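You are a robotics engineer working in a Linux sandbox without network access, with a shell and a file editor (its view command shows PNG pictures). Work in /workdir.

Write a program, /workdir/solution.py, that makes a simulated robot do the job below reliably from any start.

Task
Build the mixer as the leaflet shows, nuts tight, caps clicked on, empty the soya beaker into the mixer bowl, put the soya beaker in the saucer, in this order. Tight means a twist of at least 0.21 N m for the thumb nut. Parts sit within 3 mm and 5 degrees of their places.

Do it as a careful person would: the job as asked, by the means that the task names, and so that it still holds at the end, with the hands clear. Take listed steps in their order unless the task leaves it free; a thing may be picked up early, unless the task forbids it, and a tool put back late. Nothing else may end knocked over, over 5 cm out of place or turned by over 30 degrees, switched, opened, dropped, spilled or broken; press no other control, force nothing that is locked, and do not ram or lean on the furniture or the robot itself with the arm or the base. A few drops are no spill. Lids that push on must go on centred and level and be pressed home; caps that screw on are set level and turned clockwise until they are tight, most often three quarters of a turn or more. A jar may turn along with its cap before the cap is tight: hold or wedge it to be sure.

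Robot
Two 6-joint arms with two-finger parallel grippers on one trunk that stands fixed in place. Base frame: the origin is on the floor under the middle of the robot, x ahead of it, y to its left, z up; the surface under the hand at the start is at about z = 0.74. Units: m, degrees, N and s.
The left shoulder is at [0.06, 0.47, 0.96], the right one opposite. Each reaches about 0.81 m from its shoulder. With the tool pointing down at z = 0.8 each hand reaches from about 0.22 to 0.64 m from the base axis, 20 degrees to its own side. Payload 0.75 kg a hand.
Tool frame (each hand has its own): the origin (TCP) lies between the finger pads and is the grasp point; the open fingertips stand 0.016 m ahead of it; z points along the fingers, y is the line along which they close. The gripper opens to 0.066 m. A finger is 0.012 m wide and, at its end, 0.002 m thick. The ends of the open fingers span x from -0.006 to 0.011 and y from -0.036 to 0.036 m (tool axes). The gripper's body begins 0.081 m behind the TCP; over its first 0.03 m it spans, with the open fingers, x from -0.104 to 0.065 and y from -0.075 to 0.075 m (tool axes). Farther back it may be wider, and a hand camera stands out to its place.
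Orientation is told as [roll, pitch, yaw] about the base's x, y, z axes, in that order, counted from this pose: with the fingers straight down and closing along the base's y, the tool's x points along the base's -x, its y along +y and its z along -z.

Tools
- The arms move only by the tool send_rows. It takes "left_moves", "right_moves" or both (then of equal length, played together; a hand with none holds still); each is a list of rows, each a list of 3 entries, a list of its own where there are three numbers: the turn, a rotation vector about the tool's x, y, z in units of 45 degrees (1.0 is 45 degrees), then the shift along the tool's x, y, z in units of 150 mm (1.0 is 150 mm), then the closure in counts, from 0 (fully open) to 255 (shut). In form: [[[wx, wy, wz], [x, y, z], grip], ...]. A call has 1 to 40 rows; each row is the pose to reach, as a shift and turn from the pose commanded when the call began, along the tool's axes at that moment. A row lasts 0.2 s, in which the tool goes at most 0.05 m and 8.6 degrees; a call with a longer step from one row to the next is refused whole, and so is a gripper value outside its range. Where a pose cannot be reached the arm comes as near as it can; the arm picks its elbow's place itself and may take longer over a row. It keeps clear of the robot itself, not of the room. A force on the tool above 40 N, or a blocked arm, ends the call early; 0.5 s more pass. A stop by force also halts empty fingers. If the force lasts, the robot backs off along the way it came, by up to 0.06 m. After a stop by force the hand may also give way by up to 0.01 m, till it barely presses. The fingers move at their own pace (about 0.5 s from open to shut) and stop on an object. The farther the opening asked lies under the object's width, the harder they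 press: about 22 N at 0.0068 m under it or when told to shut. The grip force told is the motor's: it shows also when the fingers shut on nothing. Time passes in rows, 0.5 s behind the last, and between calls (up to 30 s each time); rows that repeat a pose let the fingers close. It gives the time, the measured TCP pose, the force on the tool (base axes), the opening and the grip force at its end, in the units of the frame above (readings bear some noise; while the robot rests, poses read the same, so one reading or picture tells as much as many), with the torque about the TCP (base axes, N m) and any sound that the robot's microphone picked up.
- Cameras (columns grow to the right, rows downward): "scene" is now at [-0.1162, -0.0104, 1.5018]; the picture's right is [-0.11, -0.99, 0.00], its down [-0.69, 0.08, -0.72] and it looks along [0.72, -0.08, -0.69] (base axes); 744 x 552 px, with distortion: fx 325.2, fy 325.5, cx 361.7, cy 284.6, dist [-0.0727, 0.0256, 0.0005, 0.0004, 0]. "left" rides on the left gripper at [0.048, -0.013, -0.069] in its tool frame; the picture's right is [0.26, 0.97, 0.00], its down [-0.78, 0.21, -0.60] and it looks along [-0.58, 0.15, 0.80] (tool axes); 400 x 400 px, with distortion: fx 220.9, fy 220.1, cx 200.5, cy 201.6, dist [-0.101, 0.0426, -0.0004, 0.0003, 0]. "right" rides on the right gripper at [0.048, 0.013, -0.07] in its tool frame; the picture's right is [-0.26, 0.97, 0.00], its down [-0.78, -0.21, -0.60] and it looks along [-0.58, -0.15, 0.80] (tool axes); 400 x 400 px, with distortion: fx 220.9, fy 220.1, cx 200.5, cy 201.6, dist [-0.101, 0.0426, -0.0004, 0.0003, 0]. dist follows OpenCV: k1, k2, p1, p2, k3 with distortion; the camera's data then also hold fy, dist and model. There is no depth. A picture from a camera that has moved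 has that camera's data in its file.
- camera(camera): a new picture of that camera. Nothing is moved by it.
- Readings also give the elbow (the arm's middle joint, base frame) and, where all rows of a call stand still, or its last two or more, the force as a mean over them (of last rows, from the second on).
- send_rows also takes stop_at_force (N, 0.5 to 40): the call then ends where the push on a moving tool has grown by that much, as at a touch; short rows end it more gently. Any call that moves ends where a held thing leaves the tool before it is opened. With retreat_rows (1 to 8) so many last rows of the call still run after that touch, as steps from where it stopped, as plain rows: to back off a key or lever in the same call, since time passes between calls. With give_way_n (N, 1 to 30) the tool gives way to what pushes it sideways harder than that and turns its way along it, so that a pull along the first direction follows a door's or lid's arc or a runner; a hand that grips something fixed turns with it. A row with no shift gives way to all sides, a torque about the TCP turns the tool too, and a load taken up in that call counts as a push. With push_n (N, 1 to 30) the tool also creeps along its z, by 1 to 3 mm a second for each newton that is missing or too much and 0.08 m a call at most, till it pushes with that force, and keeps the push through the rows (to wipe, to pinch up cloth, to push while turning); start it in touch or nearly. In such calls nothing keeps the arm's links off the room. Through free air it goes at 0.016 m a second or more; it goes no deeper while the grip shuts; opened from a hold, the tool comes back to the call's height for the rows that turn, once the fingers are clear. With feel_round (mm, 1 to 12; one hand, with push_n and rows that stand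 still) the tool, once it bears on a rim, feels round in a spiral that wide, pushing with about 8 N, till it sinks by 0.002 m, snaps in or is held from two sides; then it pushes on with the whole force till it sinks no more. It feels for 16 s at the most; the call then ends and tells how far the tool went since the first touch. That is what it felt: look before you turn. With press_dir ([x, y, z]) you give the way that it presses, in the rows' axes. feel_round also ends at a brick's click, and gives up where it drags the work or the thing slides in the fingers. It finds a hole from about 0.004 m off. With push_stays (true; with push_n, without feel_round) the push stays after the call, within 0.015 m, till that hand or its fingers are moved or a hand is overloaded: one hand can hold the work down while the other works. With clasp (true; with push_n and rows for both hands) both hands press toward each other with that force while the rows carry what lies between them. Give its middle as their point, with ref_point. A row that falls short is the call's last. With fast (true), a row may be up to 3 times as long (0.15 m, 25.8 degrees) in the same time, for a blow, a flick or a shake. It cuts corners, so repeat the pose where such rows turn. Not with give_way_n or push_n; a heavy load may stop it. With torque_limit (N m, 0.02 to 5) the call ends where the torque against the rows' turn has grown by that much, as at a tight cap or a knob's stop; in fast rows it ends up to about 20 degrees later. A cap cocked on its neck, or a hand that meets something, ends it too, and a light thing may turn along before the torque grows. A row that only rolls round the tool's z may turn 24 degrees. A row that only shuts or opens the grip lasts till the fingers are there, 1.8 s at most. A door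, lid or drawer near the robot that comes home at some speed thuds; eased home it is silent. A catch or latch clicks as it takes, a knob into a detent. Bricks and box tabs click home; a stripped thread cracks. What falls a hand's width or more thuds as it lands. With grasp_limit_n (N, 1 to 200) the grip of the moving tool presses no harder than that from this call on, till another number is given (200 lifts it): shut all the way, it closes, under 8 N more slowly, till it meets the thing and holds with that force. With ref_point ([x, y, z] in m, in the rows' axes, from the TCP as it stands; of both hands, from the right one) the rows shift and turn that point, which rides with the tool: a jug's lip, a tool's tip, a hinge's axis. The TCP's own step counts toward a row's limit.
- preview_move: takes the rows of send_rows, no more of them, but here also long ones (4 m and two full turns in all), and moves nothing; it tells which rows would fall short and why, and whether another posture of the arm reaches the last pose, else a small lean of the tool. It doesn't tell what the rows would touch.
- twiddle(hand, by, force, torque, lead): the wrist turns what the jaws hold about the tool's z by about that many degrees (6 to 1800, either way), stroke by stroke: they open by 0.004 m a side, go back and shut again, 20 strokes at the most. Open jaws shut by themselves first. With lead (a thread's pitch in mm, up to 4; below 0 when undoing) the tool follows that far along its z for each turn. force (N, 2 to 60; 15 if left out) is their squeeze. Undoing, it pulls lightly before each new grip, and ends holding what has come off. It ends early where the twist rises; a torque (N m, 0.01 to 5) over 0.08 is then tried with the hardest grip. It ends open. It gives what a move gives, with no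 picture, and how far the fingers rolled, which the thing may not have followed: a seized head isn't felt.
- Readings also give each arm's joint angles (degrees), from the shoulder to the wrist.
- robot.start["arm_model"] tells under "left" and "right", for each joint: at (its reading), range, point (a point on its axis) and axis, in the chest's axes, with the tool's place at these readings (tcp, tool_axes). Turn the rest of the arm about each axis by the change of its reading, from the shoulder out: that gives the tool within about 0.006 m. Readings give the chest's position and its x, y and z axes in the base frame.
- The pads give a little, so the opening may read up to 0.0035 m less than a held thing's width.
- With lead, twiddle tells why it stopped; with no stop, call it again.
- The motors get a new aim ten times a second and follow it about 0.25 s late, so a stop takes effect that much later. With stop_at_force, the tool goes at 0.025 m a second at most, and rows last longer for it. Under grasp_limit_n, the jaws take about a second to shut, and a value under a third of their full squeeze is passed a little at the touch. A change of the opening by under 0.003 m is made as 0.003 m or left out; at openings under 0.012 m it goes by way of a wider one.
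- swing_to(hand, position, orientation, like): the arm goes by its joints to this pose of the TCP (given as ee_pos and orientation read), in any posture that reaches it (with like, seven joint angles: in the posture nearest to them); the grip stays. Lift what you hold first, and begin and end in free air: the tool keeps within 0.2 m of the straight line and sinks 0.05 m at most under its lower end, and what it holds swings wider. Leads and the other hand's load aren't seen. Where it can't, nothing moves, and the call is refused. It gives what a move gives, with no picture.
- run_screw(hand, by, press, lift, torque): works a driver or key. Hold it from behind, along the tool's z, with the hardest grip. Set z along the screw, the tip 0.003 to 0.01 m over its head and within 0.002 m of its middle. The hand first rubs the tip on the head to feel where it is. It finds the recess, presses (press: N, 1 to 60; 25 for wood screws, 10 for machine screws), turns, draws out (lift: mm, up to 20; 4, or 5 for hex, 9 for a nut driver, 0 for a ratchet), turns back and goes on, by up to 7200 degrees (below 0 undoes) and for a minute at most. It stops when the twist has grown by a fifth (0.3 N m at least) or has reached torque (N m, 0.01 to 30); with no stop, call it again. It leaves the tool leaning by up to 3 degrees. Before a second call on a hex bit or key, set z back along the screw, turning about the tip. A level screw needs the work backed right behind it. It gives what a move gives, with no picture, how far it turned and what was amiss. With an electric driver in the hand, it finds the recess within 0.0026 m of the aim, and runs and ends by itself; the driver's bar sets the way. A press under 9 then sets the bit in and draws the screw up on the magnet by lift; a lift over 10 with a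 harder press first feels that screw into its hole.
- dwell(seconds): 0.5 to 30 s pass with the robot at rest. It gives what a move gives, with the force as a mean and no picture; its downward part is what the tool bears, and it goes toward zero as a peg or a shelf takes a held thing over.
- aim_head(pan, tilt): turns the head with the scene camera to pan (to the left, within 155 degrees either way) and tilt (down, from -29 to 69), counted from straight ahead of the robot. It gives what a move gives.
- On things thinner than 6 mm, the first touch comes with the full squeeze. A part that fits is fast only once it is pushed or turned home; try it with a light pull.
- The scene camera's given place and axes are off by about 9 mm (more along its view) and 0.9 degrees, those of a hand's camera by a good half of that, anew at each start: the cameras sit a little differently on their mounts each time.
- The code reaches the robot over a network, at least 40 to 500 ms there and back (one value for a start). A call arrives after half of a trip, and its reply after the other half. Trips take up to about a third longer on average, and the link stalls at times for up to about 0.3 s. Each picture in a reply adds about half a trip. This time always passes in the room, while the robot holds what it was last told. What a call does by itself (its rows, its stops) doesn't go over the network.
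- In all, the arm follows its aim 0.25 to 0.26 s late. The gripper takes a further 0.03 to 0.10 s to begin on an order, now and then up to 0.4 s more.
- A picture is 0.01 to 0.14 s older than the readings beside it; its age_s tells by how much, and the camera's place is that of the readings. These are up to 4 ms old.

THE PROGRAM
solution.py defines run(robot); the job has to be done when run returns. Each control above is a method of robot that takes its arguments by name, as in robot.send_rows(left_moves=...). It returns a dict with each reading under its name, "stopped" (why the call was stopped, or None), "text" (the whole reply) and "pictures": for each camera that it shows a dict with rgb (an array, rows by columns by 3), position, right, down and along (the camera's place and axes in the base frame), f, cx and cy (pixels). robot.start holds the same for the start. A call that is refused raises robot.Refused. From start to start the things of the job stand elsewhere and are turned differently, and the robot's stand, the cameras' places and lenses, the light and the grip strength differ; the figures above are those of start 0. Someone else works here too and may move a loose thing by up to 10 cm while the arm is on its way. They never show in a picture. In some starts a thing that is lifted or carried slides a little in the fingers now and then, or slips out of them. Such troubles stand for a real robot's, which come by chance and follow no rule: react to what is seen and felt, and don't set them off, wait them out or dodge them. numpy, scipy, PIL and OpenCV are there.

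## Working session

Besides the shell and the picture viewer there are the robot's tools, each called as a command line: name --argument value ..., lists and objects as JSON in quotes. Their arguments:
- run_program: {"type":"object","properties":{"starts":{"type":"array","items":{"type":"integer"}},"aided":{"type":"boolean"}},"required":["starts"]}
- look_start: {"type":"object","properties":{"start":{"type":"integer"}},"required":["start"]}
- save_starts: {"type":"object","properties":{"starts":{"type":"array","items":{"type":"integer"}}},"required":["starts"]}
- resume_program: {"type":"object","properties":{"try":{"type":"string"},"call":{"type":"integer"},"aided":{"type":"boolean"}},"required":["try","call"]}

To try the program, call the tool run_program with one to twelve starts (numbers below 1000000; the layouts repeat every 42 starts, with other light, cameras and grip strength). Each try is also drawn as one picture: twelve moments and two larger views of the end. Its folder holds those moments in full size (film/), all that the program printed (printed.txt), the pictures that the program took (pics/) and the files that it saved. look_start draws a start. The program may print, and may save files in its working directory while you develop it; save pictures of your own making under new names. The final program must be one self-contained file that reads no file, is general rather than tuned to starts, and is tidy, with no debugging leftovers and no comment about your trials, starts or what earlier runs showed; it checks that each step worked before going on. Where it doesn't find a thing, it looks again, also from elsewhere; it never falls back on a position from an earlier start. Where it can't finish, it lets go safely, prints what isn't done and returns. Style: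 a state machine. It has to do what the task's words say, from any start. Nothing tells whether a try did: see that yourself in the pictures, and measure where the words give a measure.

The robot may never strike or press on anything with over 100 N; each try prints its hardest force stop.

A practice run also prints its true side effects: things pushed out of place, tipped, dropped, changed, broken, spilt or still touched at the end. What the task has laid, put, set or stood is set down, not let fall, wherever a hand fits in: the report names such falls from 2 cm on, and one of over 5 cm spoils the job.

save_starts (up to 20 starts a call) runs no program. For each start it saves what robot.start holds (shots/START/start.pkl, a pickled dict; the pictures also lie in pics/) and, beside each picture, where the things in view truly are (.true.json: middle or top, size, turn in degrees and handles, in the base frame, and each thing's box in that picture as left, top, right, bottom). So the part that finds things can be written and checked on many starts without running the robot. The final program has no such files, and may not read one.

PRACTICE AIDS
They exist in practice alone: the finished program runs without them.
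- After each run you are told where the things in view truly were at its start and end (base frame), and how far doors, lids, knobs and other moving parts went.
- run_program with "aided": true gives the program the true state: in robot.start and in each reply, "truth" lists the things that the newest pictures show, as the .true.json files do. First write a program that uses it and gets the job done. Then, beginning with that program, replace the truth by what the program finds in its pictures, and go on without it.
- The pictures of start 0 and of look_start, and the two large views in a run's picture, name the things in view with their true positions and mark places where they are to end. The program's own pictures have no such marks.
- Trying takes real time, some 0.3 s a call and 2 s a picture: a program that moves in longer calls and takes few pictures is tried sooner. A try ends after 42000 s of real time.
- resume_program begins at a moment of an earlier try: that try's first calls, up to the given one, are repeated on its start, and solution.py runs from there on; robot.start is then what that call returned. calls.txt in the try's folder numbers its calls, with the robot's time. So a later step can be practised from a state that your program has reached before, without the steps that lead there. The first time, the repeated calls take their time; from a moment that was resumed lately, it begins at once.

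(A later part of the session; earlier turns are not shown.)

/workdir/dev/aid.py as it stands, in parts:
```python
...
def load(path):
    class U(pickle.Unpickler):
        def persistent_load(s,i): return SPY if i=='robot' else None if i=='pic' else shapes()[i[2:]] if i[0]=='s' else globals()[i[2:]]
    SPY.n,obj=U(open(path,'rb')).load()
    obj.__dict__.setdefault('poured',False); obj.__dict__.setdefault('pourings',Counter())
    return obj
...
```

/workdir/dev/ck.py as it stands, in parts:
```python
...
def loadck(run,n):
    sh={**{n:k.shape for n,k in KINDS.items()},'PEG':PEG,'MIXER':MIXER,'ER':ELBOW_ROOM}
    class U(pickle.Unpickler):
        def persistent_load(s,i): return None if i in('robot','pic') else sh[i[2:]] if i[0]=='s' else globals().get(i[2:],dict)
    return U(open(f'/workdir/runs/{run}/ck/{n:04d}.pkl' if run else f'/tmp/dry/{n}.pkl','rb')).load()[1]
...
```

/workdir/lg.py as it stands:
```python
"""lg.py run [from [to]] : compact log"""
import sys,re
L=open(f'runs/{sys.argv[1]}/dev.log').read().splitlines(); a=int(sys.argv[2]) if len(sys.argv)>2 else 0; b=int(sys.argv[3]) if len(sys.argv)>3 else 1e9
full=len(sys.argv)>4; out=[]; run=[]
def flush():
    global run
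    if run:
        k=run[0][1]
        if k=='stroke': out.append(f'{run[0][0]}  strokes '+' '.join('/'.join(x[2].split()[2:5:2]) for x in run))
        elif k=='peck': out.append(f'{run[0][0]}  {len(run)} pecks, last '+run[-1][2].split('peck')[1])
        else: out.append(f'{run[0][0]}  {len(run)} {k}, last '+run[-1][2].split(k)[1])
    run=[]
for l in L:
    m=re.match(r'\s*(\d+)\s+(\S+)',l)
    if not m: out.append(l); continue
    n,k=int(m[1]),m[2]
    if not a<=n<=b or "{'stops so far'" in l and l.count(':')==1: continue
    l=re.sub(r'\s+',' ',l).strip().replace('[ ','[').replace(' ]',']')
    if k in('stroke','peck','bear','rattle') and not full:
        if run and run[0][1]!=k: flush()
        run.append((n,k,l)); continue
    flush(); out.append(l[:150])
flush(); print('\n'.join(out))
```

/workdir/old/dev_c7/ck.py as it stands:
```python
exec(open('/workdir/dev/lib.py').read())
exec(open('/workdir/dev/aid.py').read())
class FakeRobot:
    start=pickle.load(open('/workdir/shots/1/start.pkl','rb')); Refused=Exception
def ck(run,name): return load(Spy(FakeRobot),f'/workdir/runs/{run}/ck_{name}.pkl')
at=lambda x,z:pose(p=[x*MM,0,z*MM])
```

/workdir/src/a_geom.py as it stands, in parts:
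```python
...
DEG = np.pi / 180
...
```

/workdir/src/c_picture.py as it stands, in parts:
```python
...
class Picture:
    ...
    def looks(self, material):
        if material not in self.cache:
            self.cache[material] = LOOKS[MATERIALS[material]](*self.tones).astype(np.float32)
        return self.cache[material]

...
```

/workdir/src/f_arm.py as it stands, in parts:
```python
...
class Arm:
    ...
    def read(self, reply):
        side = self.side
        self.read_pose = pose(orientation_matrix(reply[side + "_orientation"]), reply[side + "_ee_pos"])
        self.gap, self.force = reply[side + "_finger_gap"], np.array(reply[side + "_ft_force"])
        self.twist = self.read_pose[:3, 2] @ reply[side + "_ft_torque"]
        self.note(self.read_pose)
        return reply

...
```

```bash
cd /workdir && python lg.py 084_start191 956 1230 full | cut -c1-200 | grep -v look | head -50; cat src/f_arm.py
```

```text
956 gap 16.3 in hand [-1.4 0.5 1.6] turn [-0.5 -0.9 -0.1]
956 == fit (fit the shaft cap) t 2078
967 peck off [-3.8 -2.3] rim 11.0 yaw -0.0 at [-0.3 4.7 10.1]
974 peck off [0. 0.] rim 9.3 yaw -0.0 at [-0.5 0.6 11.4]
980 peck off [0. 0.] rim 10.4 yaw -0.0 at [-0.9 0.4 9.5]
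987 peck off [1.4 0.] rim 9.5 yaw -0.0 at [-1.9 0.7 11.2]
993 peck off [-1.4 0.] rim 10.4 yaw -0.0 at [1.3 0.1 10.4]
1000 peck off [0.7 1.2] rim 10.4 yaw -0.0 at [0.2 -1.1 12.3]
1006 peck off [-0.7 -1.2] rim 10.9 yaw -0.0 at [0.4 2.1 12.1]
1013 peck off [-0.7 1.2] rim 11.4 yaw -0.0 at [0.9 -0.8 13.4]
1019 peck off [0.7 -1.2] rim 11.6 yaw -0.0 at [-1.7 0.8 14.3]
1026 peck off [0. 0.] rim 11.4 yaw -0.0 at [-1.3 -0.1 13.3]
1032 peck off [2.2 1.2] rim 11.6 yaw -0.0 at [0.2 -3. 15.5]
1039 peck off [-2.4 0.6] rim 11.9 yaw -0.0 at [3.1 1.1 13.2]
1045 peck off [1.3 -2.2] rim 12.1 yaw -0.0 at [-2.7 0.8 14.8]
1052 peck off [0.6 2.4] rim 11.9 yaw -0.0 at [2.7 -1.7 16.2]
1058 peck off [-2.2 -1.2] rim 12.5 yaw -0.0 at [2.8 1.9 13.8]
1065 peck off [2.4 -0.6] rim 13.2 yaw -0.0 at [-1. 0.2 15.3]
1071 peck off [-1.3 2.2] rim 13.2 yaw -0.0 at [2.4 -1.4 13.9]
1078 peck off [-0.6 -2.4] rim 13.2 yaw -0.0 at [-1. 1.7 16.9]
1084 peck off [3.4 0.] rim 13.3 yaw -0.0 at [-2.5 -1. 18.]
1091 peck off [-1.1 3.2] rim 13.5 yaw -0.0 at [3. -2.6 14.5]
1095 peck off [-2.8 -2.] rim 13.8 yaw -0.0 at [1.1 3.6 15.5]
1102 peck off [2.8 -2.] rim 13.9 yaw -0.0 at [-3.6 0.3 16.8]
1108 peck off [1.1 3.2] rim 13.9 yaw -0.0 at [1.7 -3.9 16.5]
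1115 peck off [-3.4 0.] rim 14.1 yaw -0.0 at [2.6 2.8 14.7]
1121 peck off [1.1 -3.2] rim 14.1 yaw -0.0 at [-1.4 1.3 15.6]
1128 peck off [2.8 2.] rim 14.0 yaw -0.0 at [-1.4 -3.3 17.6]
1134 peck off [-2.8 2.] rim 14.2 yaw -0.0 at [2.4 -0.6 17.3]
1136 SETBACK the shaft cap does not find its way in fit
1136 == recover (fit the shaft cap) t 2443
1149 == fetch (fit the shaft cap) t 2469
1154 make_out shaft cap True 1.00 axis [0. 0. 10.]
1154 pick shaft cap right cost 0.8 lean 15 w 18 [476.1 -528.1 748.1] -> [428.1 -106.1 881.1]
1166 gap 16.3 in hand [-0.1 0.5 1.] turn [-0.3 -0.6 -0.]
1166 == fit (fit the shaft cap) t 2502
1175 peck off [-4.4 1.] rim 11.0 yaw -0.0 at [-10.2 3. 12.9]
1182 peck off [0. 0.] rim 13.5 yaw 0.0 at [-7.8 -1.3 14.2]
1188 peck off [0. 0.] rim 13.8 yaw -0.0 at [-7.3 -0.5 13.8]
1195 peck off [1.4 0.] rim 14.0 yaw 0.0 at [-6.1 -1.4 14.]
1201 peck off [-1.4 0.] rim 13.9 yaw -0.0 at [-7.9 1.3 18.]
1208 peck off [0.7 1.2] rim 13.7 yaw 0.0 at [-4.8 0.6 15.3]
1214 peck off [-0.7 -1.2] rim 13.9 yaw 0.0 at [-9. -0.7 16.2]
1222 peck off [-0.7 1.2] rim 13.9 yaw 0.0 at [-11.1 -1.6 9.6]
1226 ++ {'heard': 'thud'}
1228 let go at [-16.7 -4.6 7.4] seen False [0. 0. 3.7]
1228 == check_seat (fit the shaft cap) t 2628
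# ---------------------------------------------------------------------------
# The arms: kinematics, and moves that allow for the joints' play
# ---------------------------------------------------------------------------

class Setback(Exception):
    """A step did not work as meant; the state machine decides how to go on."""


class NoViewpoint(Setback):
    """There is no place from which to look at something."""


class NoWay(Setback):
    """No way was found to take or move a thing."""


def orientation_matrix(roll_pitch_yaw):
    return Rotation.from_euler("xyz", roll_pitch_yaw, degrees=True).as_matrix() @ TOOL_DOWN


def raised(T, height):
    return T + np.outer([0, 0, height, 0], [0, 0, 0, 1])


def within(miss, allowed):
    return norm(miss[:2]) < allowed[0] and (np.abs(miss) < allowed).all()


class Arm:
    UPPER, CRANKED, FOREARM, HAND = 0.30585, 11.227 * DEG, 0.3, 0.1998
    LOWEST = np.radians([-120, -95, 14, -150, 18, -168])
    HIGHEST = np.radians([120, 68, 165, 150, 120, 168])
    EASY = np.radians([[-90, -60, 50, -60, 45, -110], [90, 50, 140, 60, 110, 110], [30, 20, 20, 60, 20, 50]])
    OFFSETS = np.radians([1.0, 0.4, 0.5, 2.6, 2.0, 2.6])
    WANDER = np.radians([0.04, 0.04, 0.06, 0.08, 0.08, 0.08])
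    SCATTER = np.radians([0.09, 0.13, 0.18, 0.13, 0.16, 0.13])
    LEARNABLE = np.radians([[0.8, 1.8, 3.0, 2.0, 2.0, 1.5], [0.1, 0.5, 0.3, 0.12, 0.15, 0.12]]).T
    STIFFNESS = np.array([130, 180, 180, 35, 35, 7.4])
    OPENING = 0.066

    def __init__(self, robot, estimator, side):
        self.robot, self.estimator, self.side = robot, estimator, side
        self.sign = 1 if side == "right" else -1
        self.shoulder = np.array([0.06, -0.47 * self.sign, 0.96])
        self.errors = np.zeros(15)
        self.index = estimator.enrol(self, np.diag(np.r_[self.OFFSETS, self.WANDER, 0.005, 0.005, 0.001] ** 2))
        self.q = None
        self.read(robot.start)
        self.command = self.q.copy()
        self.learnt, self.doubt = np.zeros((6, 2)), np.tile(np.diag([25.0, 0.5]), (6, 1, 1))
        self.grip, self.held, self.stopped, self.clicked = 0, None, None, False

    # Kinematics. Joint vectors are readings; poses are true ones, as far as the filter knows.

    def chain(self, q):
        """The nominal tool pose, and each joint's axis and a point on it."""
        turret = rot_z(q[0])
        elbow = self.shoulder + (turret @ rot_y(q[1] + self.CRANKED))[:, 2] * self.UPPER
        forearm = turret @ rot_y(q[1] + q[2])
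        wrist = elbow + forearm[:, 2] * self.FOREARM
        rolled = forearm @ rot_z(q[3])
        R = rolled @ rot_y(q[4]) @ rot_z(q[5])
        axes = np.array([UP, turret[:, 1], turret[:, 1], forearm[:, 2], rolled[:, 1], R[:, 2]])
        points = np.array([self.shoulder, self.shoulder, elbow, wrist, wrist, wrist])
        return pose(R, wrist + R[:, 2] * self.HAND), axes, points

    def inverse(self, T):
        """The nominal joint angles for a tool pose, or for an array of them."""
        w = T[..., :3, 3] - T[..., :3, 2] * self.HAND - self.shoulder
        a, b, d = self.UPPER, self.FOREARM, np.linalg.norm(w, axis=-1)
        lift = np.arccos(np.clip((a * a + d * d - b * b) / (2 * a * d), -1, 1))
        bend = np.arccos(np.clip((d * d - a * a - b * b) / (2 * a * b), -1, 1))
        q1, q2 = np.arctan2(w[..., 1], w[..., 0]), np.arccos(w[..., 2] / d) - lift - self.CRANKED
        q3 = bend + self.CRANKED
        c1, s1, c, s = (f(angle)[..., None] for angle in (q1, q2 + q3) for f in (np.cos, np.sin))
        outward, y = c1 * T[..., 0, :3] + s1 * T[..., 1, :3], c1 * T[..., 1, :3] - s1 * T[..., 0, :3]
        x, z = c * outward - s * T[..., 2, :3], s * outward + c * T[..., 2, :3]
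        return np.stack([q1, q2, q3, np.arctan2(y[..., 2], x[..., 2]), np.arccos(np.clip(z[..., 2], -1, 1)),
                         np.arctan2(z[..., 1], -z[..., 0])], -1)

    def shift(self, step):
        self.errors += step

    def tool_at(self, q):
        T = self.chain(q + self.errors[:6] + self.errors[6:12])[0]
        T[:3, 3] += self.errors[12:]
        return T

    @property
    def pose(self):
        return self.tool_at(self.q)

    def locate(self):
        _, axes, points = self.chain(self.q + self.errors[:6])
        twists = np.vstack([cross(points + self.errors[12:], axes).T, axes.T])
        J = self.estimator.locate()[1]
        J[:, self.index] = np.hstack([twists, twists, np.eye(6, 3)])
        return self.pose, J

    def readings_for(self, T):
        return self.inverse(T - pose(np.eye(3), self.errors[12:]) + np.eye(4)) - self.errors[:6] - self.errors[6:12]

    def permits(self, q, margin):
        """Whether postures lie within the joints' ranges, and keep the upper arm from leaning out to the side."""
        leaning = -self.sign * np.sin(q[..., 0]) * np.sin(np.minimum(q[..., 1], 0))
        return ((q > self.LOWEST + margin) & (q < self.HIGHEST - margin)).all(-1) & (leaning < 0.21 - margin / 2)

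    def solve(self, T, margin=0.0):
        """The readings at which the tool truly is at T, or None if it can't get there."""
        q = self.readings_for(T)
        return q if self.permits(q, margin) else None

    def strain(self, T):
        """How awkward tool poses are for the arm; infinite where they are out of reach."""
        q = self.readings_for(T)
        beyond = np.maximum(0, np.maximum(self.EASY[0] - q, q - self.EASY[1])) / self.EASY[2]
        return np.where(self.permits(q, 2.5 * DEG), (beyond ** 2).sum(-1), np.inf)

    # Readings

    def note(self, T):
        """Takes in a read tool pose; the part of the arm's error that wanders fades with travel."""
        q = self.inverse(T)
        if self.q is not None:
            keep = np.exp(-norm(q - self.q) / (40 * DEG) - 0.01)
            wander = slice(self.index.start + 6, self.index.start + 12)
            self.errors[6:12] *= keep
            self.estimator.replace(wander, keep * np.eye(len(self.estimator.P))[wander])
            self.estimator.P[wander, wander] += (1 - keep ** 2) * np.diag(self.WANDER ** 2)
        self.q = q

    def read(self, reply):
        side = self.side
        self.read_pose = pose(orientation_matrix(reply[side + "_orientation"]), reply[side + "_ee_pos"])
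        self.gap, self.force = reply[side + "_finger_gap"], np.array(reply[side + "_ft_force"])
        self.twist = self.read_pose[:3, 2] @ reply[side + "_ft_torque"]
        self.note(self.read_pose)
        return reply

    # Moves

    def play(self, q):
        """The middle and half the width of the band, counted from the command, in which the readings rest."""
        T, axes, points = self.chain(q)
        moment = 9 * (points[3] + T[:3, 2] * 0.085 - points)
        moment[1:3] += 7.75 * (points[2] - points[1:3]) + 4 * (points[3] - points[1:3])
        load = (cross(moment, -UP) * axes).sum(1)
        sag = [0, 0.25, 0.4, 0, 0, 0] + load * [0, 0.14, 0, 0.45, 0.3, 0]
        half = [0.14, 0.5, 0.42, 0.15, 0.18, 0.15] + load * [0, 0.08, 0, 0, 0, 0]
        return sag * DEG + self.learnt[:, 0], half * DEG + self.learnt[:, 1]

    def learn_play(self, miss, sense, travel):
        """A small Kalman filter for each joint. The band's middle changes with the posture."""
        keep = np.exp(-travel / 0.25 - 0.002)
        self.doubt[:, 0, 0] += (1 - keep ** 2) * (25 - self.doubt[:, 0, 0])
        self.doubt[:, [0, 1], [1, 0]] *= keep
        dragged = (sense == 0) & (np.abs(miss) > 0.15 * DEG)
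        sense = np.where(dragged, np.sign(miss), sense)
        h = np.column_stack([np.abs(sense), -sense])
        Ph = np.einsum("jab,jb->ja", self.doubt, h)
        gain = Ph / (1 + (h * Ph).sum(1, keepdims=True))
        self.doubt -= gain[:, :, None] * Ph[:, None]
        self.learnt = np.clip(self.learnt + gain * miss[:, None], -self.LEARNABLE, self.LEARNABLE)

    def commands_along(self, path):
        """Commands that make the readings follow path, where that ends, and which way each joint went last."""
        commands, last, sense = [], self.q, np.zeros(6)
        for q in path:
            moving = np.abs(q - last) > 0.02 * DEG
            sense = np.where(moving, np.sign(q - last), sense)
            sag, half = self.play(q)
            if not commands:
                commands.append(last - sag + sense * half)
            last = np.where(moving, q, last)
            commands.append(last - sag + sense * half)
        return commands, last, sense

    def rows_for(self, commands):
        """Splits the commands into steps that a row may take."""
        steps, last = [], self.command
        for q in commands:
            count, load = 0, 1.0
            while load >= 1:
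                count = int(max(count, 1) * load - 1e-9) + 1
                part = [last + (q - last) * k / count for k in range(count + 1)]
                tools = [self.chain(p)[0] for p in part]
                gaps = [pose_gap(a, b) for a, b in zip(tools, tools[1:])]
                turn = 8.3 * DEG if (q != last)[:5].any() else 23 * DEG
                load = max(max(norm(gap[:3]) / 0.048, norm(gap[3:]) / turn) for gap in gaps)
            steps += part[1:]
            last = q
        return steps

    def send(self, commands, **options):
        """Plays joint commands; returns the last reply."""
        steps = self.rows_for(commands)
        while True:
            batch, steps = steps[:40], steps[40:]
            back = inv(self.chain(self.command)[0])
            rows = [[list(rot_log(D[:3, :3]) / (45 * DEG)), list(D[:3, 3] / 0.15), self.grip]
                    for D in (back @ self.chain(q)[0] for q in batch)]
            reply = self.read(self.robot.send_rows(**{self.side + "_moves": rows}, **options))
            self.command = batch[-1]
            self.clicked |= any(word in str(reply.get("heard")) for word in ("snap", "click"))
            self.stopped = reply["stopped"] or next((key for key in reply if "out of reach" in key), None)
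            if self.stopped:
                self.command = self.q.copy()
            if self.stopped or not steps:
                return reply

    def follow(self, path, rest=3, contact=False, **options):
        """Moves along a path of readings and ends with the motors at ease. Free moves teach it the play."""
        travel = 0.4 * norm((path[-1] - self.q)[:5])
        if travel > 0.1:
            self.learnt[:, 0] *= 0.3
        commands, end, sense = self.commands_along(path)
        reply = self.send(commands + commands[-1:] * rest + [end - self.play(end)[0]], **options)
        self.learn_play(*((0 * end, 0 * sense) if self.stopped or contact else (self.q - end, sense)), travel)
        return reply

    def ramp(self, command, rows, rest):
        return self.send([self.command + (command - self.command) * min(1, (k + 1) / rows) for k in range(rows + rest)])

    def relax(self, rows=1):
        """Takes the load off the motors where the arm stands."""
        return self.ramp(self.q - self.play(self.q)[0], rows, rows > 1)

    def bear(self, q, force, point):
        """Commands the posture q, and so far beyond it that a point of the tool pushes with the force."""
        torques = force @ self.levers(point)[:3]
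        sag, half = self.play(q)
        return self.ramp(q - sag + np.clip(torques, -1, 1) * half + torques / self.STIFFNESS, 2, 2)

    def straight(self, goal, step=0.02, start=None):
        """Readings along the straight way to goal, or None."""
        start = self.pose if start is None else start
        gap = pose_gap(goal, start)
        count = int(max(norm(gap[:3]), norm(gap[3:]) * 0.2) / step) + 1
        path = [self.solve(nudged(start, gap * (k + 1) / count), -2 * DEG) for k in range(count)]
        if any(q is None for q in path):
            return None
        return path if np.abs(np.diff([self.readings_for(start)] + path, axis=0)).max() < 30 * DEG else None

    def move(self, goal, step=0.02, **options):
        path = self.straight(goal, step)
        if path is None:
            raise Setback("a straight move is out of reach")
        return self.follow(path, **options)

    def levers(self, point):
        """How a point of the tool shifts, and how the tool turns, with each joint."""
        T, axes, points = self.chain(self.q + self.errors[:6])
        return np.vstack([cross(axes, apply(T, point) - points).T, axes.T])

    def miss(self, goal, point):
        return np.r_[apply(goal, point) - apply(self.pose, point), pose_gap(goal, self.pose)[3:]]

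    def trim(self, miss, levers, allowed):
        """The change of readings that best makes up for a miss. Each joint that moves adds scatter."""
        miss, J = miss / allowed, levers / allowed[:, None]
        best = miss @ miss, np.zeros(6)
        for choice in range(1, 64):
            free, dq = [j for j in range(6) if choice >> j & 1], np.zeros(6)
            dq[free] = np.linalg.lstsq(J[:, free], miss, rcond=1e-3)[0]
            cost = norm(J @ dq - miss) ** 2 + 0.5 * norm((J * self.SCATTER)[:, free]) ** 2
            if cost < best[0]:
                best = cost, dq
        return best[1]

    def settle(self, goal, point=(0, 0, 0), across=MM, along=2 * MM, lean=DEG, turn=None, tries=5, hover=0.0):
        """Brings a point of the tool to its place in goal, or to where a dip by hover will take it there."""
        allowed = np.array([across, across, along, lean, lean, turn or lean])
        for _ in range(tries):
            miss, levers = self.miss(goal, point), self.levers(point)
            if hover:
                shear = np.eye(6)
                shear[:2, 2] = -levers[:2, 1] / levers[2, 1]
                miss, levers = shear @ miss + np.eye(6)[2] * hover, shear @ levers
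            dq = self.trim(miss, levers, allowed)
            if within(miss, allowed) or not dq.any():
                break
            self.follow([self.q + dq])
            if self.stopped:
                break

    def dip(self, point, depth):
        """Lowers a point of the tool by the shoulder alone, which bears lightly on whatever stops it."""
        step = -np.eye(6)[1] * depth / self.levers(point)[2, 1]
        self.follow([self.q + step / 2, self.q + step], 4, depth > 0)

    def set_grip(self, gap, rows=1, **options):
        self.grip = int(np.clip(round(255 * (1 - gap / self.OPENING)), 0, 255))
        return self.send([self.command] * rows, **options)

    def swing(self, T):
        """A long move through free air that also puts the command at a known place."""
        angles = Rotation.from_matrix(T[:3, :3] @ TOOL_DOWN).as_euler("xyz", degrees=True)
        self.read(self.robot.swing_to(hand=self.side, position=list(T[:3, 3]), orientation=list(angles)))
        self.command = self.inverse(T)
```

```bash
cd /workdir && ls runs/084_start191 | head -20; sed -n 1,60p dev/aid.py | cut -c1-240
```

```text
calls.txt
ck
dev.log
film
film.png
look
looks.pkl
pics
printed.txt
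solution.py
import pickle,os,io,time,sys,traceback
np.set_printoptions(precision=1,suppress=True,linewidth=200)
NAMES={'mixer stand':'stand','mixer bowl':'bowl','mixer paddle':'paddle','mixer bridge':'bridge','long sleeve':'sleeve','shaft bush':'bush','mixer crank':'crank','thumb nut':'nut','shaft cap':'shaft cap','crank cap':'crank cap','soya beaker
RESUME=None; UNTIL=None
class Spy:
    def __init__(self,robot): self.r=robot; self.start=robot.start; self.Refused=robot.Refused; self.n=0; self.t=0; self.last=None; self.truth=None
    def __getattr__(self,name):
        f=getattr(self.r,name)
        def g(**k):
            self.n+=1; r=f(**k); self.t=r.get('t',self.t)
            if name!='camera': self.last=r
            else: self.truth=r.get('truth')
            ex={a:b for a,b in r.items() if not a.startswith(('left','right','chest','head','stop')) and a not in('t','text','truth','pictures') and b}
            if ex and ('heard' in ex or ex!=self.__dict__.get('ex')): log('   ++',str(ex)[:200]); self.ex=ex
            if r.get('stopped') and 'torque_limit' not in k: log('   !!',r['stopped'][11:90])
            return r
        return g
SPY=None; LOGF=None
def log(*a): print('%5d'%SPY.n,*a,file=LOGF,flush=True)
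def save(name,obj):
    class P(pickle.Pickler):
        def persistent_id(s,o):
            if o is SPY: return 'robot'
            if isinstance(o,Picture): return 'pic'
            if isinstance(o,type) and globals().get(o.__name__) is o and o.__module__==Spy.__module__: return 'c:'+o.__name__
            if isinstance(o,Shape): return 's:'+next(n for n,x in shapes().items() if x is o)
    with open(f'ck/{name}.pkl','wb') as f: P(f).dump((SPY.n,obj))
def shapes(): return {**{n:k.shape for n,k in KINDS.items()},'PEG':PEG,'MIXER':MIXER,'ER':ELBOW_ROOM}
def load(path):
    class U(pickle.Unpickler):
        def persistent_load(s,i): return SPY if i=='robot' else None if i=='pic' else shapes()[i[2:]] if i[0]=='s' else globals()[i[2:]]
    SPY.n,obj=U(open(path,'rb')).load()
    obj.__dict__.setdefault('poured',False); obj.__dict__.setdefault('pourings',Counter())
    return obj
def show(view,things,name):
    z=2; im=np.clip(view.level*np.array([200,180,150])*0.9,0,255).astype(np.uint8)[:,:,::-1]; im=cv2.resize(np.ascontiguousarray(im),None,fx=z,fy=z,interpolation=cv2.INTER_CUBIC)
    for t,ok in things.items():
        c=Contour(view,t.shape,inv(view.pose)@t.pose,blockers_for(t,view.pose))
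        for u,v in np.round((c.pixels[::2]+.5)*z-.5).astype(int): im[v:v+2,u:u+2]=(255,0,255) if ok else (0,0,255)
    cv2.putText(im,name,(5,25),0,.9,(0,255,255),2); cv2.imwrite('look/'+name+'.jpg',im)
def wrapped(owner,name):
    def deco(f):
        old=getattr(owner,name) if owner else globals()[name]
        new=lambda *a,**k:f(old,*a,**k)
        setattr(owner,name,new) if owner else globals().__setitem__(name,new)
    return deco
LOOKLOG=[]; FITS={}
@wrapped(Fit,'__init__')
def _(old,self,picture,shape,*a,**k):
    old(self,picture,shape,*a,**k); FITS[id(shape)]=max(FITS.get(id(shape),0),self.support)
@wrapped(Hand,'look')
def _(old,self,*w,**k):
    FITS.clear(); r=old(self,*w,**k); show(self.view,self.seen,'%04d'%SPY.n); v=self.view
    LOOKLOG.append(dict(n=SPY.n,side=self.side,q=v.q,gap=v.gap,cam=v.pose,key=int(v.rgb.astype(np.int64).sum()),tc=v.rgb[9,9]/np.maximum(v.level[9,9],1e-9),wanted=[t.name for t in w],seen=[(t.name,ok) for t,ok in self.seen.items()],truth=SP
    bad=['%s:%s %.2f'%(t.name,ok,FITS.get(id(t.shape),0)) for t,ok in self.seen.items() if ok is False or (not ok and t in w)]
    if bad: log('   look',*bad)
    return r
@wrapped(None,'pick_up')
def _(old,thing,plan):
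    log('  pick',thing.name,plan.hand.side,'cost %.1f lean %d w %.0f'%(plan.cost,plan.grasp.lean,plan.grasp.pinch.width*1e3),thing.middle*1e3,'->',plan.target[:3,3]*1e3); old(thing,plan); log('   gap %.1f'%(plan.hand.gap*1e3),'in hand',(thi
```

```bash
cd /workdir && sed -n 60,140p dev/aid.py | cut -c1-330; sed -n '1176,1183p' runs/084_start191/calls.txt | cut -c1-300; ls runs/084_start191/ck | tail -22 | tr '\n' ' '; cat dev/ck.py | head -20 | cut -c1-250
```

```text
    log('  pick',thing.name,plan.hand.side,'cost %.1f lean %d w %.0f'%(plan.cost,plan.grasp.lean,plan.grasp.pinch.width*1e3),thing.middle*1e3,'->',plan.target[:3,3]*1e3); old(thing,plan); log('   gap %.1f'%(plan.hand.gap*1e3),'in hand',(thing.local-inv(plan.grasp.held))[:3,3]*1e3,'turn',pose_gap(thing.local,inv(plan.grasp.held))
@wrapped(None,'pull')
def _(old,hand,stand,drag,grasp):
    p0=place_of(stand.pose); old(hand,stand,drag,grasp); log('  pull',hand.side,drag.end,round(drag.turn/DEG),'creep'*bool(drag.creep),p0*[1e3,1e3,57.3],'want',drag.places[-1]*[1e3,1e3,57.3],'guess',place_of(stand.pose)*[1e3,1e3,57.3])
@wrapped(None,'drag')
def _(old,thing,plan):
    log('  drag',thing.name,plan.hand.side,thing.pose[:3,3]*1e3,'->',plan.target[:3,3]*1e3); old(thing,plan)
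_reset=Thing.reset
def _sniff(self,*a):
    l=sys._getframe(1).f_locals if sys._getframe(1).f_code.co_name in('find','find_caught','make_out') else None
    if l: self.merit=l['score'] if 'score' in l else l['best'][0]
    return _reset(self,*a)
Thing.reset=_sniff; Thing.merit=0
@wrapped(None,'find')
def _(old,thing,*a,**k):
    r=old(thing,*a,**k)
    if not r or thing.merit<.7 or JOB.surveys>1 or len(a)>1: log('  find',thing.name,r,'%.2f'%thing.merit,thing.middle*1e3)
    return r
@wrapped(None,'make_out')
def _(old,thing,views):
    r=old(thing,views); show(views[-1],{thing:r},'%04dm'%SPY.n); log('  make_out',thing.name,r,'%.2f'%thing.merit,'axis',thing.pose[:3,2]*10); return r
@wrapped(None,'find_caught')
def _(old,thing,seat,views):
    r=old(thing,seat,views); show(views[-1],{thing:r},'%04dm'%SPY.n); log('  find_caught',thing.name,r,'%.2f'%thing.merit,(inv(seat.parent.pose@seat.local)@thing.pose)[:3,3]*1e3); return r
@wrapped(Fitting,'straighten')
def _(old,F): a=at(F); L=F.thing.local; old(F); log('   straighten',a,at(F),'turned',pose_gap(F.thing.local,L)[3:]/DEG)
def at(F): return F.place*1e3
@wrapped(Fitting,'peck')
def _(old,F,entry): old(F,entry); log('   peck off',F.offset[:2]*1e3,'rim %.1f yaw %.1f'%(entry*1e3,heading((inv(F.seat.parent.pose@F.local)@F.thing.pose)[:,0])/DEG*bool(F.thing.kind.period)),'at',at(F))
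@wrapped(Fitting,'back_out')
def _(old,F,s):
    a=at(F); r=old(F,s); log('    back out from',a,'to',at(F),'middle',r*1e3); return r
@wrapped(Fitting,'rattle')
def _(old,F,*a,**k): h=F.height; old(F,*a,**k); log('   rattle %.1f'%(h*1e3),at(F))
@wrapped(Fitting,'let_go')
def _(old,F):
    a=at(F); r=old(F); log('   let go at',a,'seen',r,(F.thing.local-F.seat.local)[:3,3]*1e3); return r
@wrapped(Arm,'bear')
def _(old,h,q,force,point):
    r=old(h,q,force,point); log('    bear',force,'at',apply(h.pose,point)*1e3,'read',h.force,'gap %.1f'%(h.gap*1e3)); return r
@wrapped(Arm,'send')
def _(old,h,c,**o):
    q=h.q[5]; r=old(h,c,**o)
    if 'torque_limit' in o: log('    stroke %.0f twist %.2f gap %.1f'%((h.q[5]-q)/DEG,h.twist,h.gap*1e3),h.stopped and h.stopped[:30] or '')
    return r
@wrapped(Tightening,'pull_tight')
def _(old,T):
    q=T.hand.q[5]; r=old(T); log('    final twist %.2f gap %.1f turned %.0f'%(r,T.hand.gap*1e3,(T.hand.q[5]-q)/DEG)); return r
def run(robot):
    global SPY,LOGF,JOB
    SPY=Spy(robot); LOGF=open('dev.log','w'); os.makedirs('ck',exist_ok=True); os.makedirs('look',exist_ok=True)
    if RESUME: JOB=job=load(RESUME); state=job.choose
    else: JOB=job=Job(SPY); state=job.wake
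    try:
        while state:
            if state.__name__=='choose': save('%04d'%SPY.n,job)
            else: log('== %s'%state.__name__,'(%s)'%(job.left_to_do() or [''])[0],'t %.0f'%SPY.t,*[place_of(job.stand.pose)*[1e3,1e3,57.3]]*(state.__name__=='walk_stand'))
            if UNTIL and UNTIL(job,state): break
            try: state=state()
            except (Setback,robot.Refused) as e:
                log('SETBACK',e,'/'.join(f.name for f in traceback.extract_tb(e.__traceback__)[1:] if f.name not in('<lambda>','_')))
                job.setbacks[job.left_to_do()[:1]]+=1; state=job.recover if job.setbacks[job.left_to_do()[:1]]<min(MOST_SETBACKS,8) else job.give_up
    except Exception: log(traceback.format_exc()); print('CRASH')
    pickle.dump(LOOKLOG,open('looks.pkl','wb'))
    log('stand',place_of(job.stand.pose)*[1e3,1e3,57.3],'t %.0f'%SPY.t,'setbacks',sum(job.setbacks.values()),'mem',__import__('resource').getrusage(0).ru_maxrss//1024)
1176 2525.2 s send_rows
1177 2525.5 s camera
1178 2528.0 s send_rows
1179 2530.2 s send_rows
1180 2532.2 s send_rows
1181 2534.2 s send_rows
1182 2536.6 s send_rows
1183 2539.0 s send_rows
0270.pkl 0327.pkl 0365.pkl 0399.pkl 0501.pkl 0538.pkl 0634.pkl 0648.pkl 0856.pkl 0899.pkl 0920.pkl 0939.pkl 1149.pkl 1241.pkl 1253.pkl 1265.pkl 1275.pkl 1283.pkl 1293.pkl 1315.pkl 1336.pkl 1357.pkl exec(open('/workdir/dev/lib.py').read())
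def loadck(run,n):
    sh={**{n:k.shape for n,k in KINDS.items()},'PEG':PEG,'MIXER':MIXER,'ER':ELBOW_ROOM}
    class U(pickle.Unpickler):
        def persistent_load(s,i): return None if i in('robot','pic') else sh[i[2:]] if i[0]=='s' else globals().get(i[2:],dict)
    return U(open(f'/workdir/runs/{run}/ck/{n:04d}.pkl' if run else f'/tmp/dry/{n}.pkl','rb')).load()[1]
import json,glob
def views_of(run,job,n0,n1):
    """Views of the looks with n0<=n<=n1, for the job of a checkpoint."""
    L=pickle.load(open(f'/workdir/runs/{run}/looks.pkl','rb')); keys={l['key']:l for l in L if n0<=l['n']<=n1}; out=[]
    files=sorted(glob.glob(f'/workdir/runs/{run}/pics/*.png'),key=lambda f:int(f.split('/')[-1].split('_')[0]))
    for f in files:
        rgb=cv2.imread(f)[:,:,::-1].copy(); l=keys.pop(int(blur(rgb.astype(np.float32),0.6).astype(np.int64).sum()),None)
        if l:
            d=json.load(open(f[:-3]+'json')); d['rgb']=rgb; h=job.left if l['side']=='left' else job.right
            h.gap=l['gap']; h.q=None; v=View(h.camera,d); v.balance(l['tc']); v.n=l['n']; out.append(v)
        if not keys: break
    return out
```

```bash
cd /workdir && cat > t63.py <<'E'
exec(open('/workdir/dev/ck.py').read())
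for n in (270,327,365,399,501,538,634,856,899,939,1149,1241):
    j=loadck('084_start191',n); h=j.right; print(n,'mid',np.round(h.learnt[:,0]/DEG,2).tolist(),'half',np.round(h.learnt[:,1]/DEG,2).tolist())
L=pickle.load(open('runs/084_start191/looks.pkl','rb'))
for l in L:
    if l['n'] in (666,673,686,699,969,995,1021,1168,1177,1190,1203,1216): print(l['n'],np.round(l['q']/DEG,1))
for r in ('084_start196','084_start193','084_start192','084_start190','084_start188','083_start182','083_start183'):
    n=sorted(int(f[:4]) for f in os.listdir(f'runs/{r}/ck'))[-6]; h=loadck(r,n).right; print(r,n,'mid',np.round(h.learnt[:,0]/DEG,2).tolist(),'half',np.round(h.learnt[:,1]/DEG,2).tolist())
E
python t63.py
```

```text
270 mid [-0.14, 0.13, -0.08, -0.04, -0.07, 0.12] half [-0.03, 0.05, -0.1, -0.04, -0.01, -0.07]
327 mid [-0.09, 0.12, 0.07, -0.08, -0.25, 0.14] half [-0.03, 0.06, -0.12, -0.02, 0.01, -0.05]
365 mid [-0.0, 0.17, 0.01, 0.07, -0.16, -0.14] half [-0.03, 0.04, -0.1, -0.01, 0.0, -0.05]
399 mid [-0.09, 0.27, -0.08, 0.15, -0.12, -0.06] half [-0.03, 0.05, -0.1, -0.0, 0.01, -0.04]
501 mid [-0.01, -0.91, -0.45, 0.06, 0.04, -0.45] half [-0.03, 0.03, -0.11, -0.02, -0.0, -0.05]
538 mid [-0.16, -0.66, -0.73, 0.89, -0.24, -0.92] half [-0.03, 0.03, -0.13, -0.02, -0.01, -0.05]
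634 mid [0.04, -0.96, -0.35, -0.17, 0.1, -1.36] half [-0.03, 0.03, -0.13, -0.02, -0.01, -0.05]
856 mid [-0.1, -1.8, 1.4, -0.24, -0.91, -1.31] half [-0.02, 0.13, -0.21, -0.03, -0.06, -0.07]
899 mid [-0.16, -1.8, 1.35, 0.13, 0.32, -1.5] half [-0.02, 0.13, -0.22, -0.02, -0.06, -0.06]
939 mid [0.31, -1.8, 2.91, -0.62, -1.3, -1.18] half [-0.02, 0.13, -0.22, -0.03, -0.06, -0.06]
1149 mid [-0.07, 0.03, -2.09, 0.63, 0.54, -1.5] half [-0.01, 0.17, -0.27, -0.03, -0.09, -0.08]
1241 mid [0.06, -1.8, 1.77, -0.05, -0.95, -1.46] half [-0.01, 0.17, -0.25, -0.03, -0.1, -0.07]
666 [ 58.3  40.7  59.6 -31.5  86.6 -76.8]
673 [ 58.3  41.6  58.6 -31.4  87.2 -76.2]
686 [ 58.5  40.8  59.9 -32.2  86.3 -76.7]
699 [ 58.6  41.3  59.9 -32.2  85.9 -76. ]
969 [ 53.1  39.6  57.5 -17.7  87.7 -69.5]
995 [ 53.3  40.9  55.1 -17.5  88.9 -70.4]
1021 [ 53.1  40.   56.  -18.   88.1 -70.1]
1168 [ 49.9  49.6  36.  -10.2 106.6 -32.7]
1177 [ 50.1  49.4  39.1  -9.9 105.8 -31.5]
1190 [ 49.5  49.7  37.5  -9.5 106.6 -32. ]
1203 [ 49.7  49.2  37.8  -9.4 106.5 -31.8]
1216 [ 49.9  48.   39.9 -10.4 105.2 -31.8]
084_start196 813 mid [0.1, -1.21, -0.01, -0.24, 0.01, -0.75] half [-0.03, 0.07, -0.19, -0.04, -0.01, -0.06]
084_start193 720 mid [0.13, -1.32, 0.21, -0.29, -0.17, -0.72] half [-0.06, 0.02, -0.11, -0.03, -0.04, -0.08]
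084_start192 1124 mid [0.31, -0.38, -0.17, -0.96, 0.21, 0.28] half [-0.04, 0.01, -0.3, -0.05, -0.01, -0.06]
084_start190 1192 mid [0.05, -0.92, -0.39, -0.02, 0.07, -0.9] half [-0.06, 0.03, -0.17, -0.04, -0.07, 0.01]
084_start188 1241 mid [-0.12, -0.63, -1.49, 0.48, 0.51, -1.31] half [-0.03, -0.03, -0.23, -0.04, -0.12, -0.05]
083_start182 1218 mid [0.13, -1.26, 0.27, 0.07, -0.22, -1.31] half [-0.03, -0.05, -0.14, -0.01, -0.05, -0.02]
083_start183 1085 mid [0.19, -1.8, 1.53, -0.63, -0.65, -1.02] half [-0.06, -0.02, -0.16, -0.05, -0.07, -0.04]
```

```bash
cd /workdir && cat src/i_hand.py; grep -n "swing(" src/*.py
```

```text
# ---------------------------------------------------------------------------
# The hands: looking, travelling, taking hold and letting go
# ---------------------------------------------------------------------------

PAD_X = 3 * MM
TIP = np.array([4, 0, 16]) * MM
VIEWING_TURNS = [rot_z(yaw * DEG) @ rot_y(lean * DEG) @ rot_x(tip * DEG) @ TOOL_DOWN
                 for yaw in range(0, 360, 15) for lean in range(-45, 61, 15) for tip in (0, -20, 20)]


def backed(T, distance):
    return T @ pose(p=(0, 0, -distance))


# A way to take a thing: the tool's pose in the thing's frame as it is held, and as the fingers come in.
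Grasp = namedtuple("Grasp", "held entry pinch lean")


def grasps(kind, T, rough=False):
    """The ways to pinch a thing that lies at T. Rough ones may also come in tipped to a side."""
    upright, back = T[:3, :3], inv(T)
    if not kind.period and abs(T[2, 2]) < 0.99:
        upright = upright @ rot_z(heading(T[2, :2]))
    for pinch in kind.pinches:
        y, point = upright @ pinch.closing, T[:3, 3] + upright @ pinch.point
        level = abs(y[2] - (pinch.closing[2] if abs(pinch.closing[2]) < 0.5 else 0)) < 0.12
        if pinch.rough <= rough and (level or kind.period):
            down, pads = unit(y * y[2] - UP), pose(p=[-PAD_X, 0, -pinch.depth])
            for lean, tip in itertools.product(pinch.leans, (0, -11, 11) if pinch.rough else (0,)):
                z = down * np.cos(lean * DEG) + cross(y, down) * np.sin(lean * DEG)
                at = back @ pose(np.column_stack([cross(y, z), y, z]), point)
                yield Grasp(at @ pads, at @ pose(rot_x(tip * DEG)) @ pads, pinch, np.hypot(lean, 4 * tip))


class Hand(Arm):
    def __init__(self, robot, world, side):
        super().__init__(robot, world.estimator, side)
        self.world, self.parked = world, True
        self.home = pose(TOOL_DOWN, [0.33, -0.42 * self.sign, 1.08])

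    def wake(self):
        """Goes to its resting place and finds out how its camera is mounted."""
        self.swing(self.home)
        self.read(self.robot.dwell(seconds=1))
        self.camera = Camera(self)
        for gap in (0.066, 0.03, 0.066):
            self.set_grip(gap, 2)
            self.camera.calibrate()

    # Looking

    def look(self, *wanted, others=3):
        """Takes a picture and fits the wanted things in it, and the largest others. True if all wanted showed."""
        view = self.view = self.camera.shoot()
        sizes = {}
        for thing in self.world.things:
            if thing.known and thing not in wanted and not thing.held and thing.name != "leaflet":
                shown = view.pixels_of(apply(thing.pose, thing.shape.edges[::12, :3]))[1]
                sizes[thing] = shown.mean() * np.sqrt(thing.shape.radius) / norm(thing.middle - view.pose[:3, 3]) ** 2
        largest = [thing for thing in sorted(sizes, key=sizes.get, reverse=True)[:others] if sizes[thing] > 0.3]
        self.seen = {thing: observe(view, thing, thing in wanted) for thing in [*largest, *wanted]}
        return all(self.seen[thing] for thing in wanted)

    def viewpoints(self, point, distance, sight=-UP, high=False):
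        """Tool poses with their costs, best first, from which the camera sees a point, as nearly along sight
        as may be. High ones keep away from wherever a thing might stand."""
        ray = self.camera.local[:3, :3] @ unit([0, -0.15, 1])
        extras = np.array([0] if high else [0, 0.035, 0.08])
        poses = np.array([pose(R, point - R @ (self.camera.local[:3, 3] + ray * (distance + extra)))
                          for extra in extras for R in VIEWING_TURNS])
        costs = self.strain(poses) + (np.arccos(np.minimum(poses[:, :3, :3] @ ray @ sight, 1)) / (30 * DEG)) ** 2
        costs += 0.1 * np.abs(self.readings_for(poses) - self.q).sum(1) + 40 * extras.repeat(len(VIEWING_TURNS))
        if high:
            costs[(poses[:, 2, 3] < TABLE_Z + 0.19) | (poses[:, 0, 3] > 0.56)] = np.inf
        obstacles = self.world.obstacles()
        screens = [(thing.shape, inv(thing.pose)) for thing in self.world.standing()
                   if thing.shape.distance(apply(inv(thing.pose), [point]), 1.0) > 0]
        for k in np.argsort(costs)[:np.isfinite(costs).sum()]:
            eye = apply(poses[k], self.camera.local[:3, 3])
            hidden = not high and any(shape.hides(apply(back, eye), apply(back, [point + unit(eye - point) * 0.015]),
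                                                  4 * MM)[0] for shape, back in screens)
            if not hidden and self.clearance(obstacles, poses[k], self.OPENING) > 0.024:
                yield costs[k], poses[k]

    def peer(self, point, distance, sight=-UP, high=False, wanted=()):
        """Goes where the camera sees the point, and looks. Returns the view."""
        for _, T in itertools.islice(self.viewpoints(point, distance, sight, high), 15):
            if self.route(T):
                self.travel(T)
                if self.grip:
                    self.set_grip(self.OPENING)
                self.look(*wanted)
                return self.view
        raise NoViewpoint("the %s hand finds no place to look from" % self.side)

    def view_cost(self, T):
        """Grows as the camera sees the fingertips more from the side than from above."""
        sight = T[..., 2, :3] @ unit([-0.048, 0, 0.08])
        return (np.maximum(0, np.arccos(np.clip(-sight, -1, 1)) - 35 * DEG) / (25 * DEG)) ** 2

    # Travelling

    def clearance(self, obstacles, T, gap=None, load=True):
        shape = hand_shape(round((self.gap if gap is None else gap) / MM))
        least = obstacles.clearance(shape, T)
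        if T[0, 3] < 0.42 and T[2, 3] < 1.0:
            x, y, z = apply(self.chain(self.readings_for(T))[0], shape.cloud).T
            trunk = np.maximum(x - 0.178, z - 0.84)
            shoulder = np.maximum(np.hypot(x - 0.06, np.abs(y) - 0.47) - 0.12, z - 0.98)
            least = min(least, trunk.min(), shoulder.min())
        if T[2, 2] > -0.95 and T[2, 3] - T[2, 2] * self.HAND < TABLE_Z + 0.24:
            _, axes, points = self.chain(self.readings_for(T))
            forearm = pose(np.column_stack([cross(axes[1], axes[3]), axes[1], axes[3]]), points[3])
            least = min(least, obstacles.clearance(FOREARM, forearm))
        if self.held and load:
            least = min(least, obstacles.clearance(self.held.shape, T @ self.held.local))
        return least

    def keeps_clear(self, obstacles, path, margin):
        return all(self.clearance(obstacles, self.tool_at(q)) > margin for q in path)

    def way_up(self, obstacles, T, height):
        """Readings from T up to a height with room to spare; drawn back, in or off the wall if need be."""
        margin = min(5 * MM, self.clearance(obstacles, T) - MM)
        inward = unit((self.shoulder - T[:3, 3]) * [1, 1, 0])
        for back, pull, aside in ((0, 0, 0), (0, 0.02, 0), (0, 0.05, 0), (0, 0, 0.03), (0.035, 0, 0), (0, 0.09, 0),
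                                  (0.035, 0.05, 0), (0.02, 0, 0.06), (0, 0.15, 0)):
            foot = backed(T, back)
            top = pose(T[:3, :3], foot[:3, 3] + [0, aside, max(0, height - foot[2, 3])] + inward * pull)
            if self.solve(top, -2 * DEG) is not None and self.clearance(obstacles, top) > 0.022:
                legs = self.straight(foot, start=T), self.straight(top, start=foot)
                if all(legs) and self.keeps_clear(obstacles, legs[0] + legs[1], margin):
                    return [self.readings_for(T)] + legs[0] * (1 + bool(back)) + legs[1]
        return None

    def joint_ways(self, a, b):
        """Ways between two postures by the joints: the direct one, then some that swerve from the wall."""
        for swerve in np.outer([0, 10 * DEG, 20 * DEG], np.eye(6)[0]):
            corners, path = [a, a + swerve, b + swerve, b], []
            for p, q in zip(corners, corners[1:]):
                count = int(np.ceil(np.abs((q - p) * [0.6, 0.6, 0.5, 0.25, 0.25, 0.15]).max() / 0.02))
                path += [p + (q - p) * (k + 1) / count for k in range(count)]
            yield path + [b]

    def level_ways(self, A, B):
        """Ways between two tool poses on which a vessel stays level, turning either way round."""
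        gap = B[:3, :3] @ A[:3, :3].T
        yaw = np.arctan2(gap[1, 0] - gap[0, 1], gap[0, 0] + gap[1, 1])
        rest = rot_log(rot_z(-yaw) @ gap)
        for bulge, turn in itertools.product((0, 0.08, -0.08, 0.16, 0.24), (yaw, yaw - np.copysign(2 * np.pi, yaw))):
            shares = np.linspace(0, 1, 2 + int(max(norm((B - A)[:3, 3]) + 2 * abs(bulge), 0.2 * abs(turn)) / 0.02))
            poses = np.array([pose(rot_z(turn * s) @ rot_exp(rest * s) @ A[:3, :3], (A + (B - A) * s)[:3, 3]) for s in shares])
            poses[:, :2, 3] += unit(poses[:, :2, 3] - self.shoulder[:2]) * bulge * np.sin(np.pi * shares)[:, None]
            path = self.readings_for(poses)
            if self.permits(path, -2 * DEG).all() and np.abs(np.diff(path, axis=0)).max() < 25 * DEG:
                yield list(path[1:])

    def route(self, goal):
        """Legs of readings that lead clear of everything to goal, or None."""
        start, obstacles = self.pose, self.world.obstacles()
        gap = pose_gap(goal, start)
        if norm(gap[:3]) + 0.15 * norm(gap[3:]) < 0.09:
            path = self.straight(goal, 0.012)
            margin = min(8 * MM, self.clearance(obstacles, start) - MM, self.clearance(obstacles, goal) - MM)
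            if path and self.keeps_clear(obstacles, path, margin):
                return [path]
        ends = []
        for height in np.arange(min(start[2, 3], goal[2, 3]), 1.16, 0.025):
            up = self.way_up(obstacles, start, height)
            down = up and self.way_up(obstacles, goal, height)
            if down:
                level = self.held and self.held.kind.vessel
                ways = self.level_ways(*map(self.tool_at, (up[-1], down[-1]))) if level else self.joint_ways(up[-1], down[-1])
                ends.append((up, ways, down))
                across = next(ways, None)
                if across and self.keeps_clear(obstacles, across, 0.02):
                    return [up[1:], across, down[-2::-1]]
        for up, ways, down in ends:
            for across in ways:
                if self.keeps_clear(obstacles, across, 0.018):
                    return [up[1:], across, down[-2::-1]]
        return None

    def park(self):
        if not self.parked:
            self.travel(self.home)
            self.parked = True

    def travel(self, goal):
        """Goes clear of everything to goal. The other hand makes way first."""
        self.other.park()
        self.parked = False
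        legs = self.route(goal) if self.solve(goal) is not None else None
        if legs is None:
            raise Setback("no clear way for the %s hand" % self.side)
        stride = 1 if self.held and self.held.name == "beaker" else 2
        self.follow([q for leg in legs for q in leg[stride - 1:-1:stride] + leg[-1:] * 2])
        self.check()

    def check(self):
        """Raises a setback if the last move was cut short or the load is gone."""
        if self.held and self.gap < self.held_gap - max(3 * MM, 0.2 * self.held_gap):
            thing, self.held = self.held, None
            thing.lose()
            raise Setback("the %s slipped out of the fingers" % thing.name)
        if self.stopped:
            raise Setback("the %s arm was stopped: %s" % (self.side, self.stopped))

    # Taking hold and letting go

    def access(self, T, pinch, around, everything):
        """The opening, the way back and the room on either side of a finger with which the tool can come in to T."""
        def room(extra, P=T, obstacles=around):
            return self.clearance(obstacles, P, min(self.OPENING, pinch.width + extra), False)

        extras = np.array([8, 6] if pinch.width == HUB_WALL * MM else [20, 15, 11, 8, 6]) * MM
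        for extra in extras if room(extras[-1]) > 0.8 * MM else []:
            side = min(room(extra, raised(T, 4 * MM)), extra / 2)
            if side < min(4.5 * MM, extra / 2 - 0.5 * MM) and extra > extras[-1] or room(extra) < 0.8 * MM:
                continue
            for distance in (0.02, 0.04, 0.06, 0.08, 0.1):
                above = backed(T, distance)
                if self.solve(above) is None or room(extra, above) < 3 * MM:
                    break
                if distance > 0.03 and room(extra, above, everything) > extra / 2:
                    return min(self.OPENING, pinch.width + extra), distance, side
        return None

    def take(self, thing, grasp):
        """Closes the fingers on the thing, and tells the filter where that leaves it in the hand."""
        pinch = self.pinch = grasp.pinch
        self.set_grip(0, 2)
        if abs(self.gap - pinch.width) > 4.5 * MM:
            self.set_grip(min(pinch.width + 12 * MM, self.OPENING), 2)
            thing.known = not thing.loose
            raise Setback("the fingers did not close on the %s as meant" % thing.name)
        local, R = inv(self.pose) @ thing.pose, inv(grasp.held)[:3, :3]
        if not thing.kind.period and not pinch.closing[2]:
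            R = rot_between(R[:, 2], local[:3, 2] * [1, 0, 1]) @ R
        point = apply(grasp.held, [PAD_X, 0, pinch.depth])
        A = np.eye(6)
        A[:3, 3:] = skew(R @ point)
        thing.reset(self, pose(R, apply(local, point) * [1, 0, 1] - R @ point),
                    A @ variances([1.5, 0.5, 1.5], [1.5, 2.5, 1.5]) @ A.T)
        self.held, self.held_gap, self.taken_at = thing, self.gap, thing.pose

    def let_go(self):
        thing, self.held = self.held, None
        thing.attach(self.estimator)
        self.set_grip(min(self.pinch.width + (7 if self.pinch.width == HUB_WALL * MM else 12) * MM, self.OPENING), 2)

    def lift(self, height):
        """Goes straight up, drawing in toward the shoulder where the reach asks for it."""
        inward = unit((self.shoulder - self.pose[:3, 3]) * [1, 1, 0])
        goals = (nudged(self.pose, np.r_[UP + inward * share, 0, 0, 0] * height) for share in (0, 0.2, 0.5, 1))
        self.move(next((goal for goal in goals if self.straight(goal)), self.pose), 0.012)

    def withdraw(self, distance=0.035):
        """Draws the open fingers back along themselves."""
        if self.straight(backed(self.pose, distance)):
            self.move(backed(self.pose, distance), 0.012)
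        else:
            self.lift(distance)
src/f_arm.py:295:    def swing(self, T):
src/i_hand.py:43:        self.swing(self.home)
```

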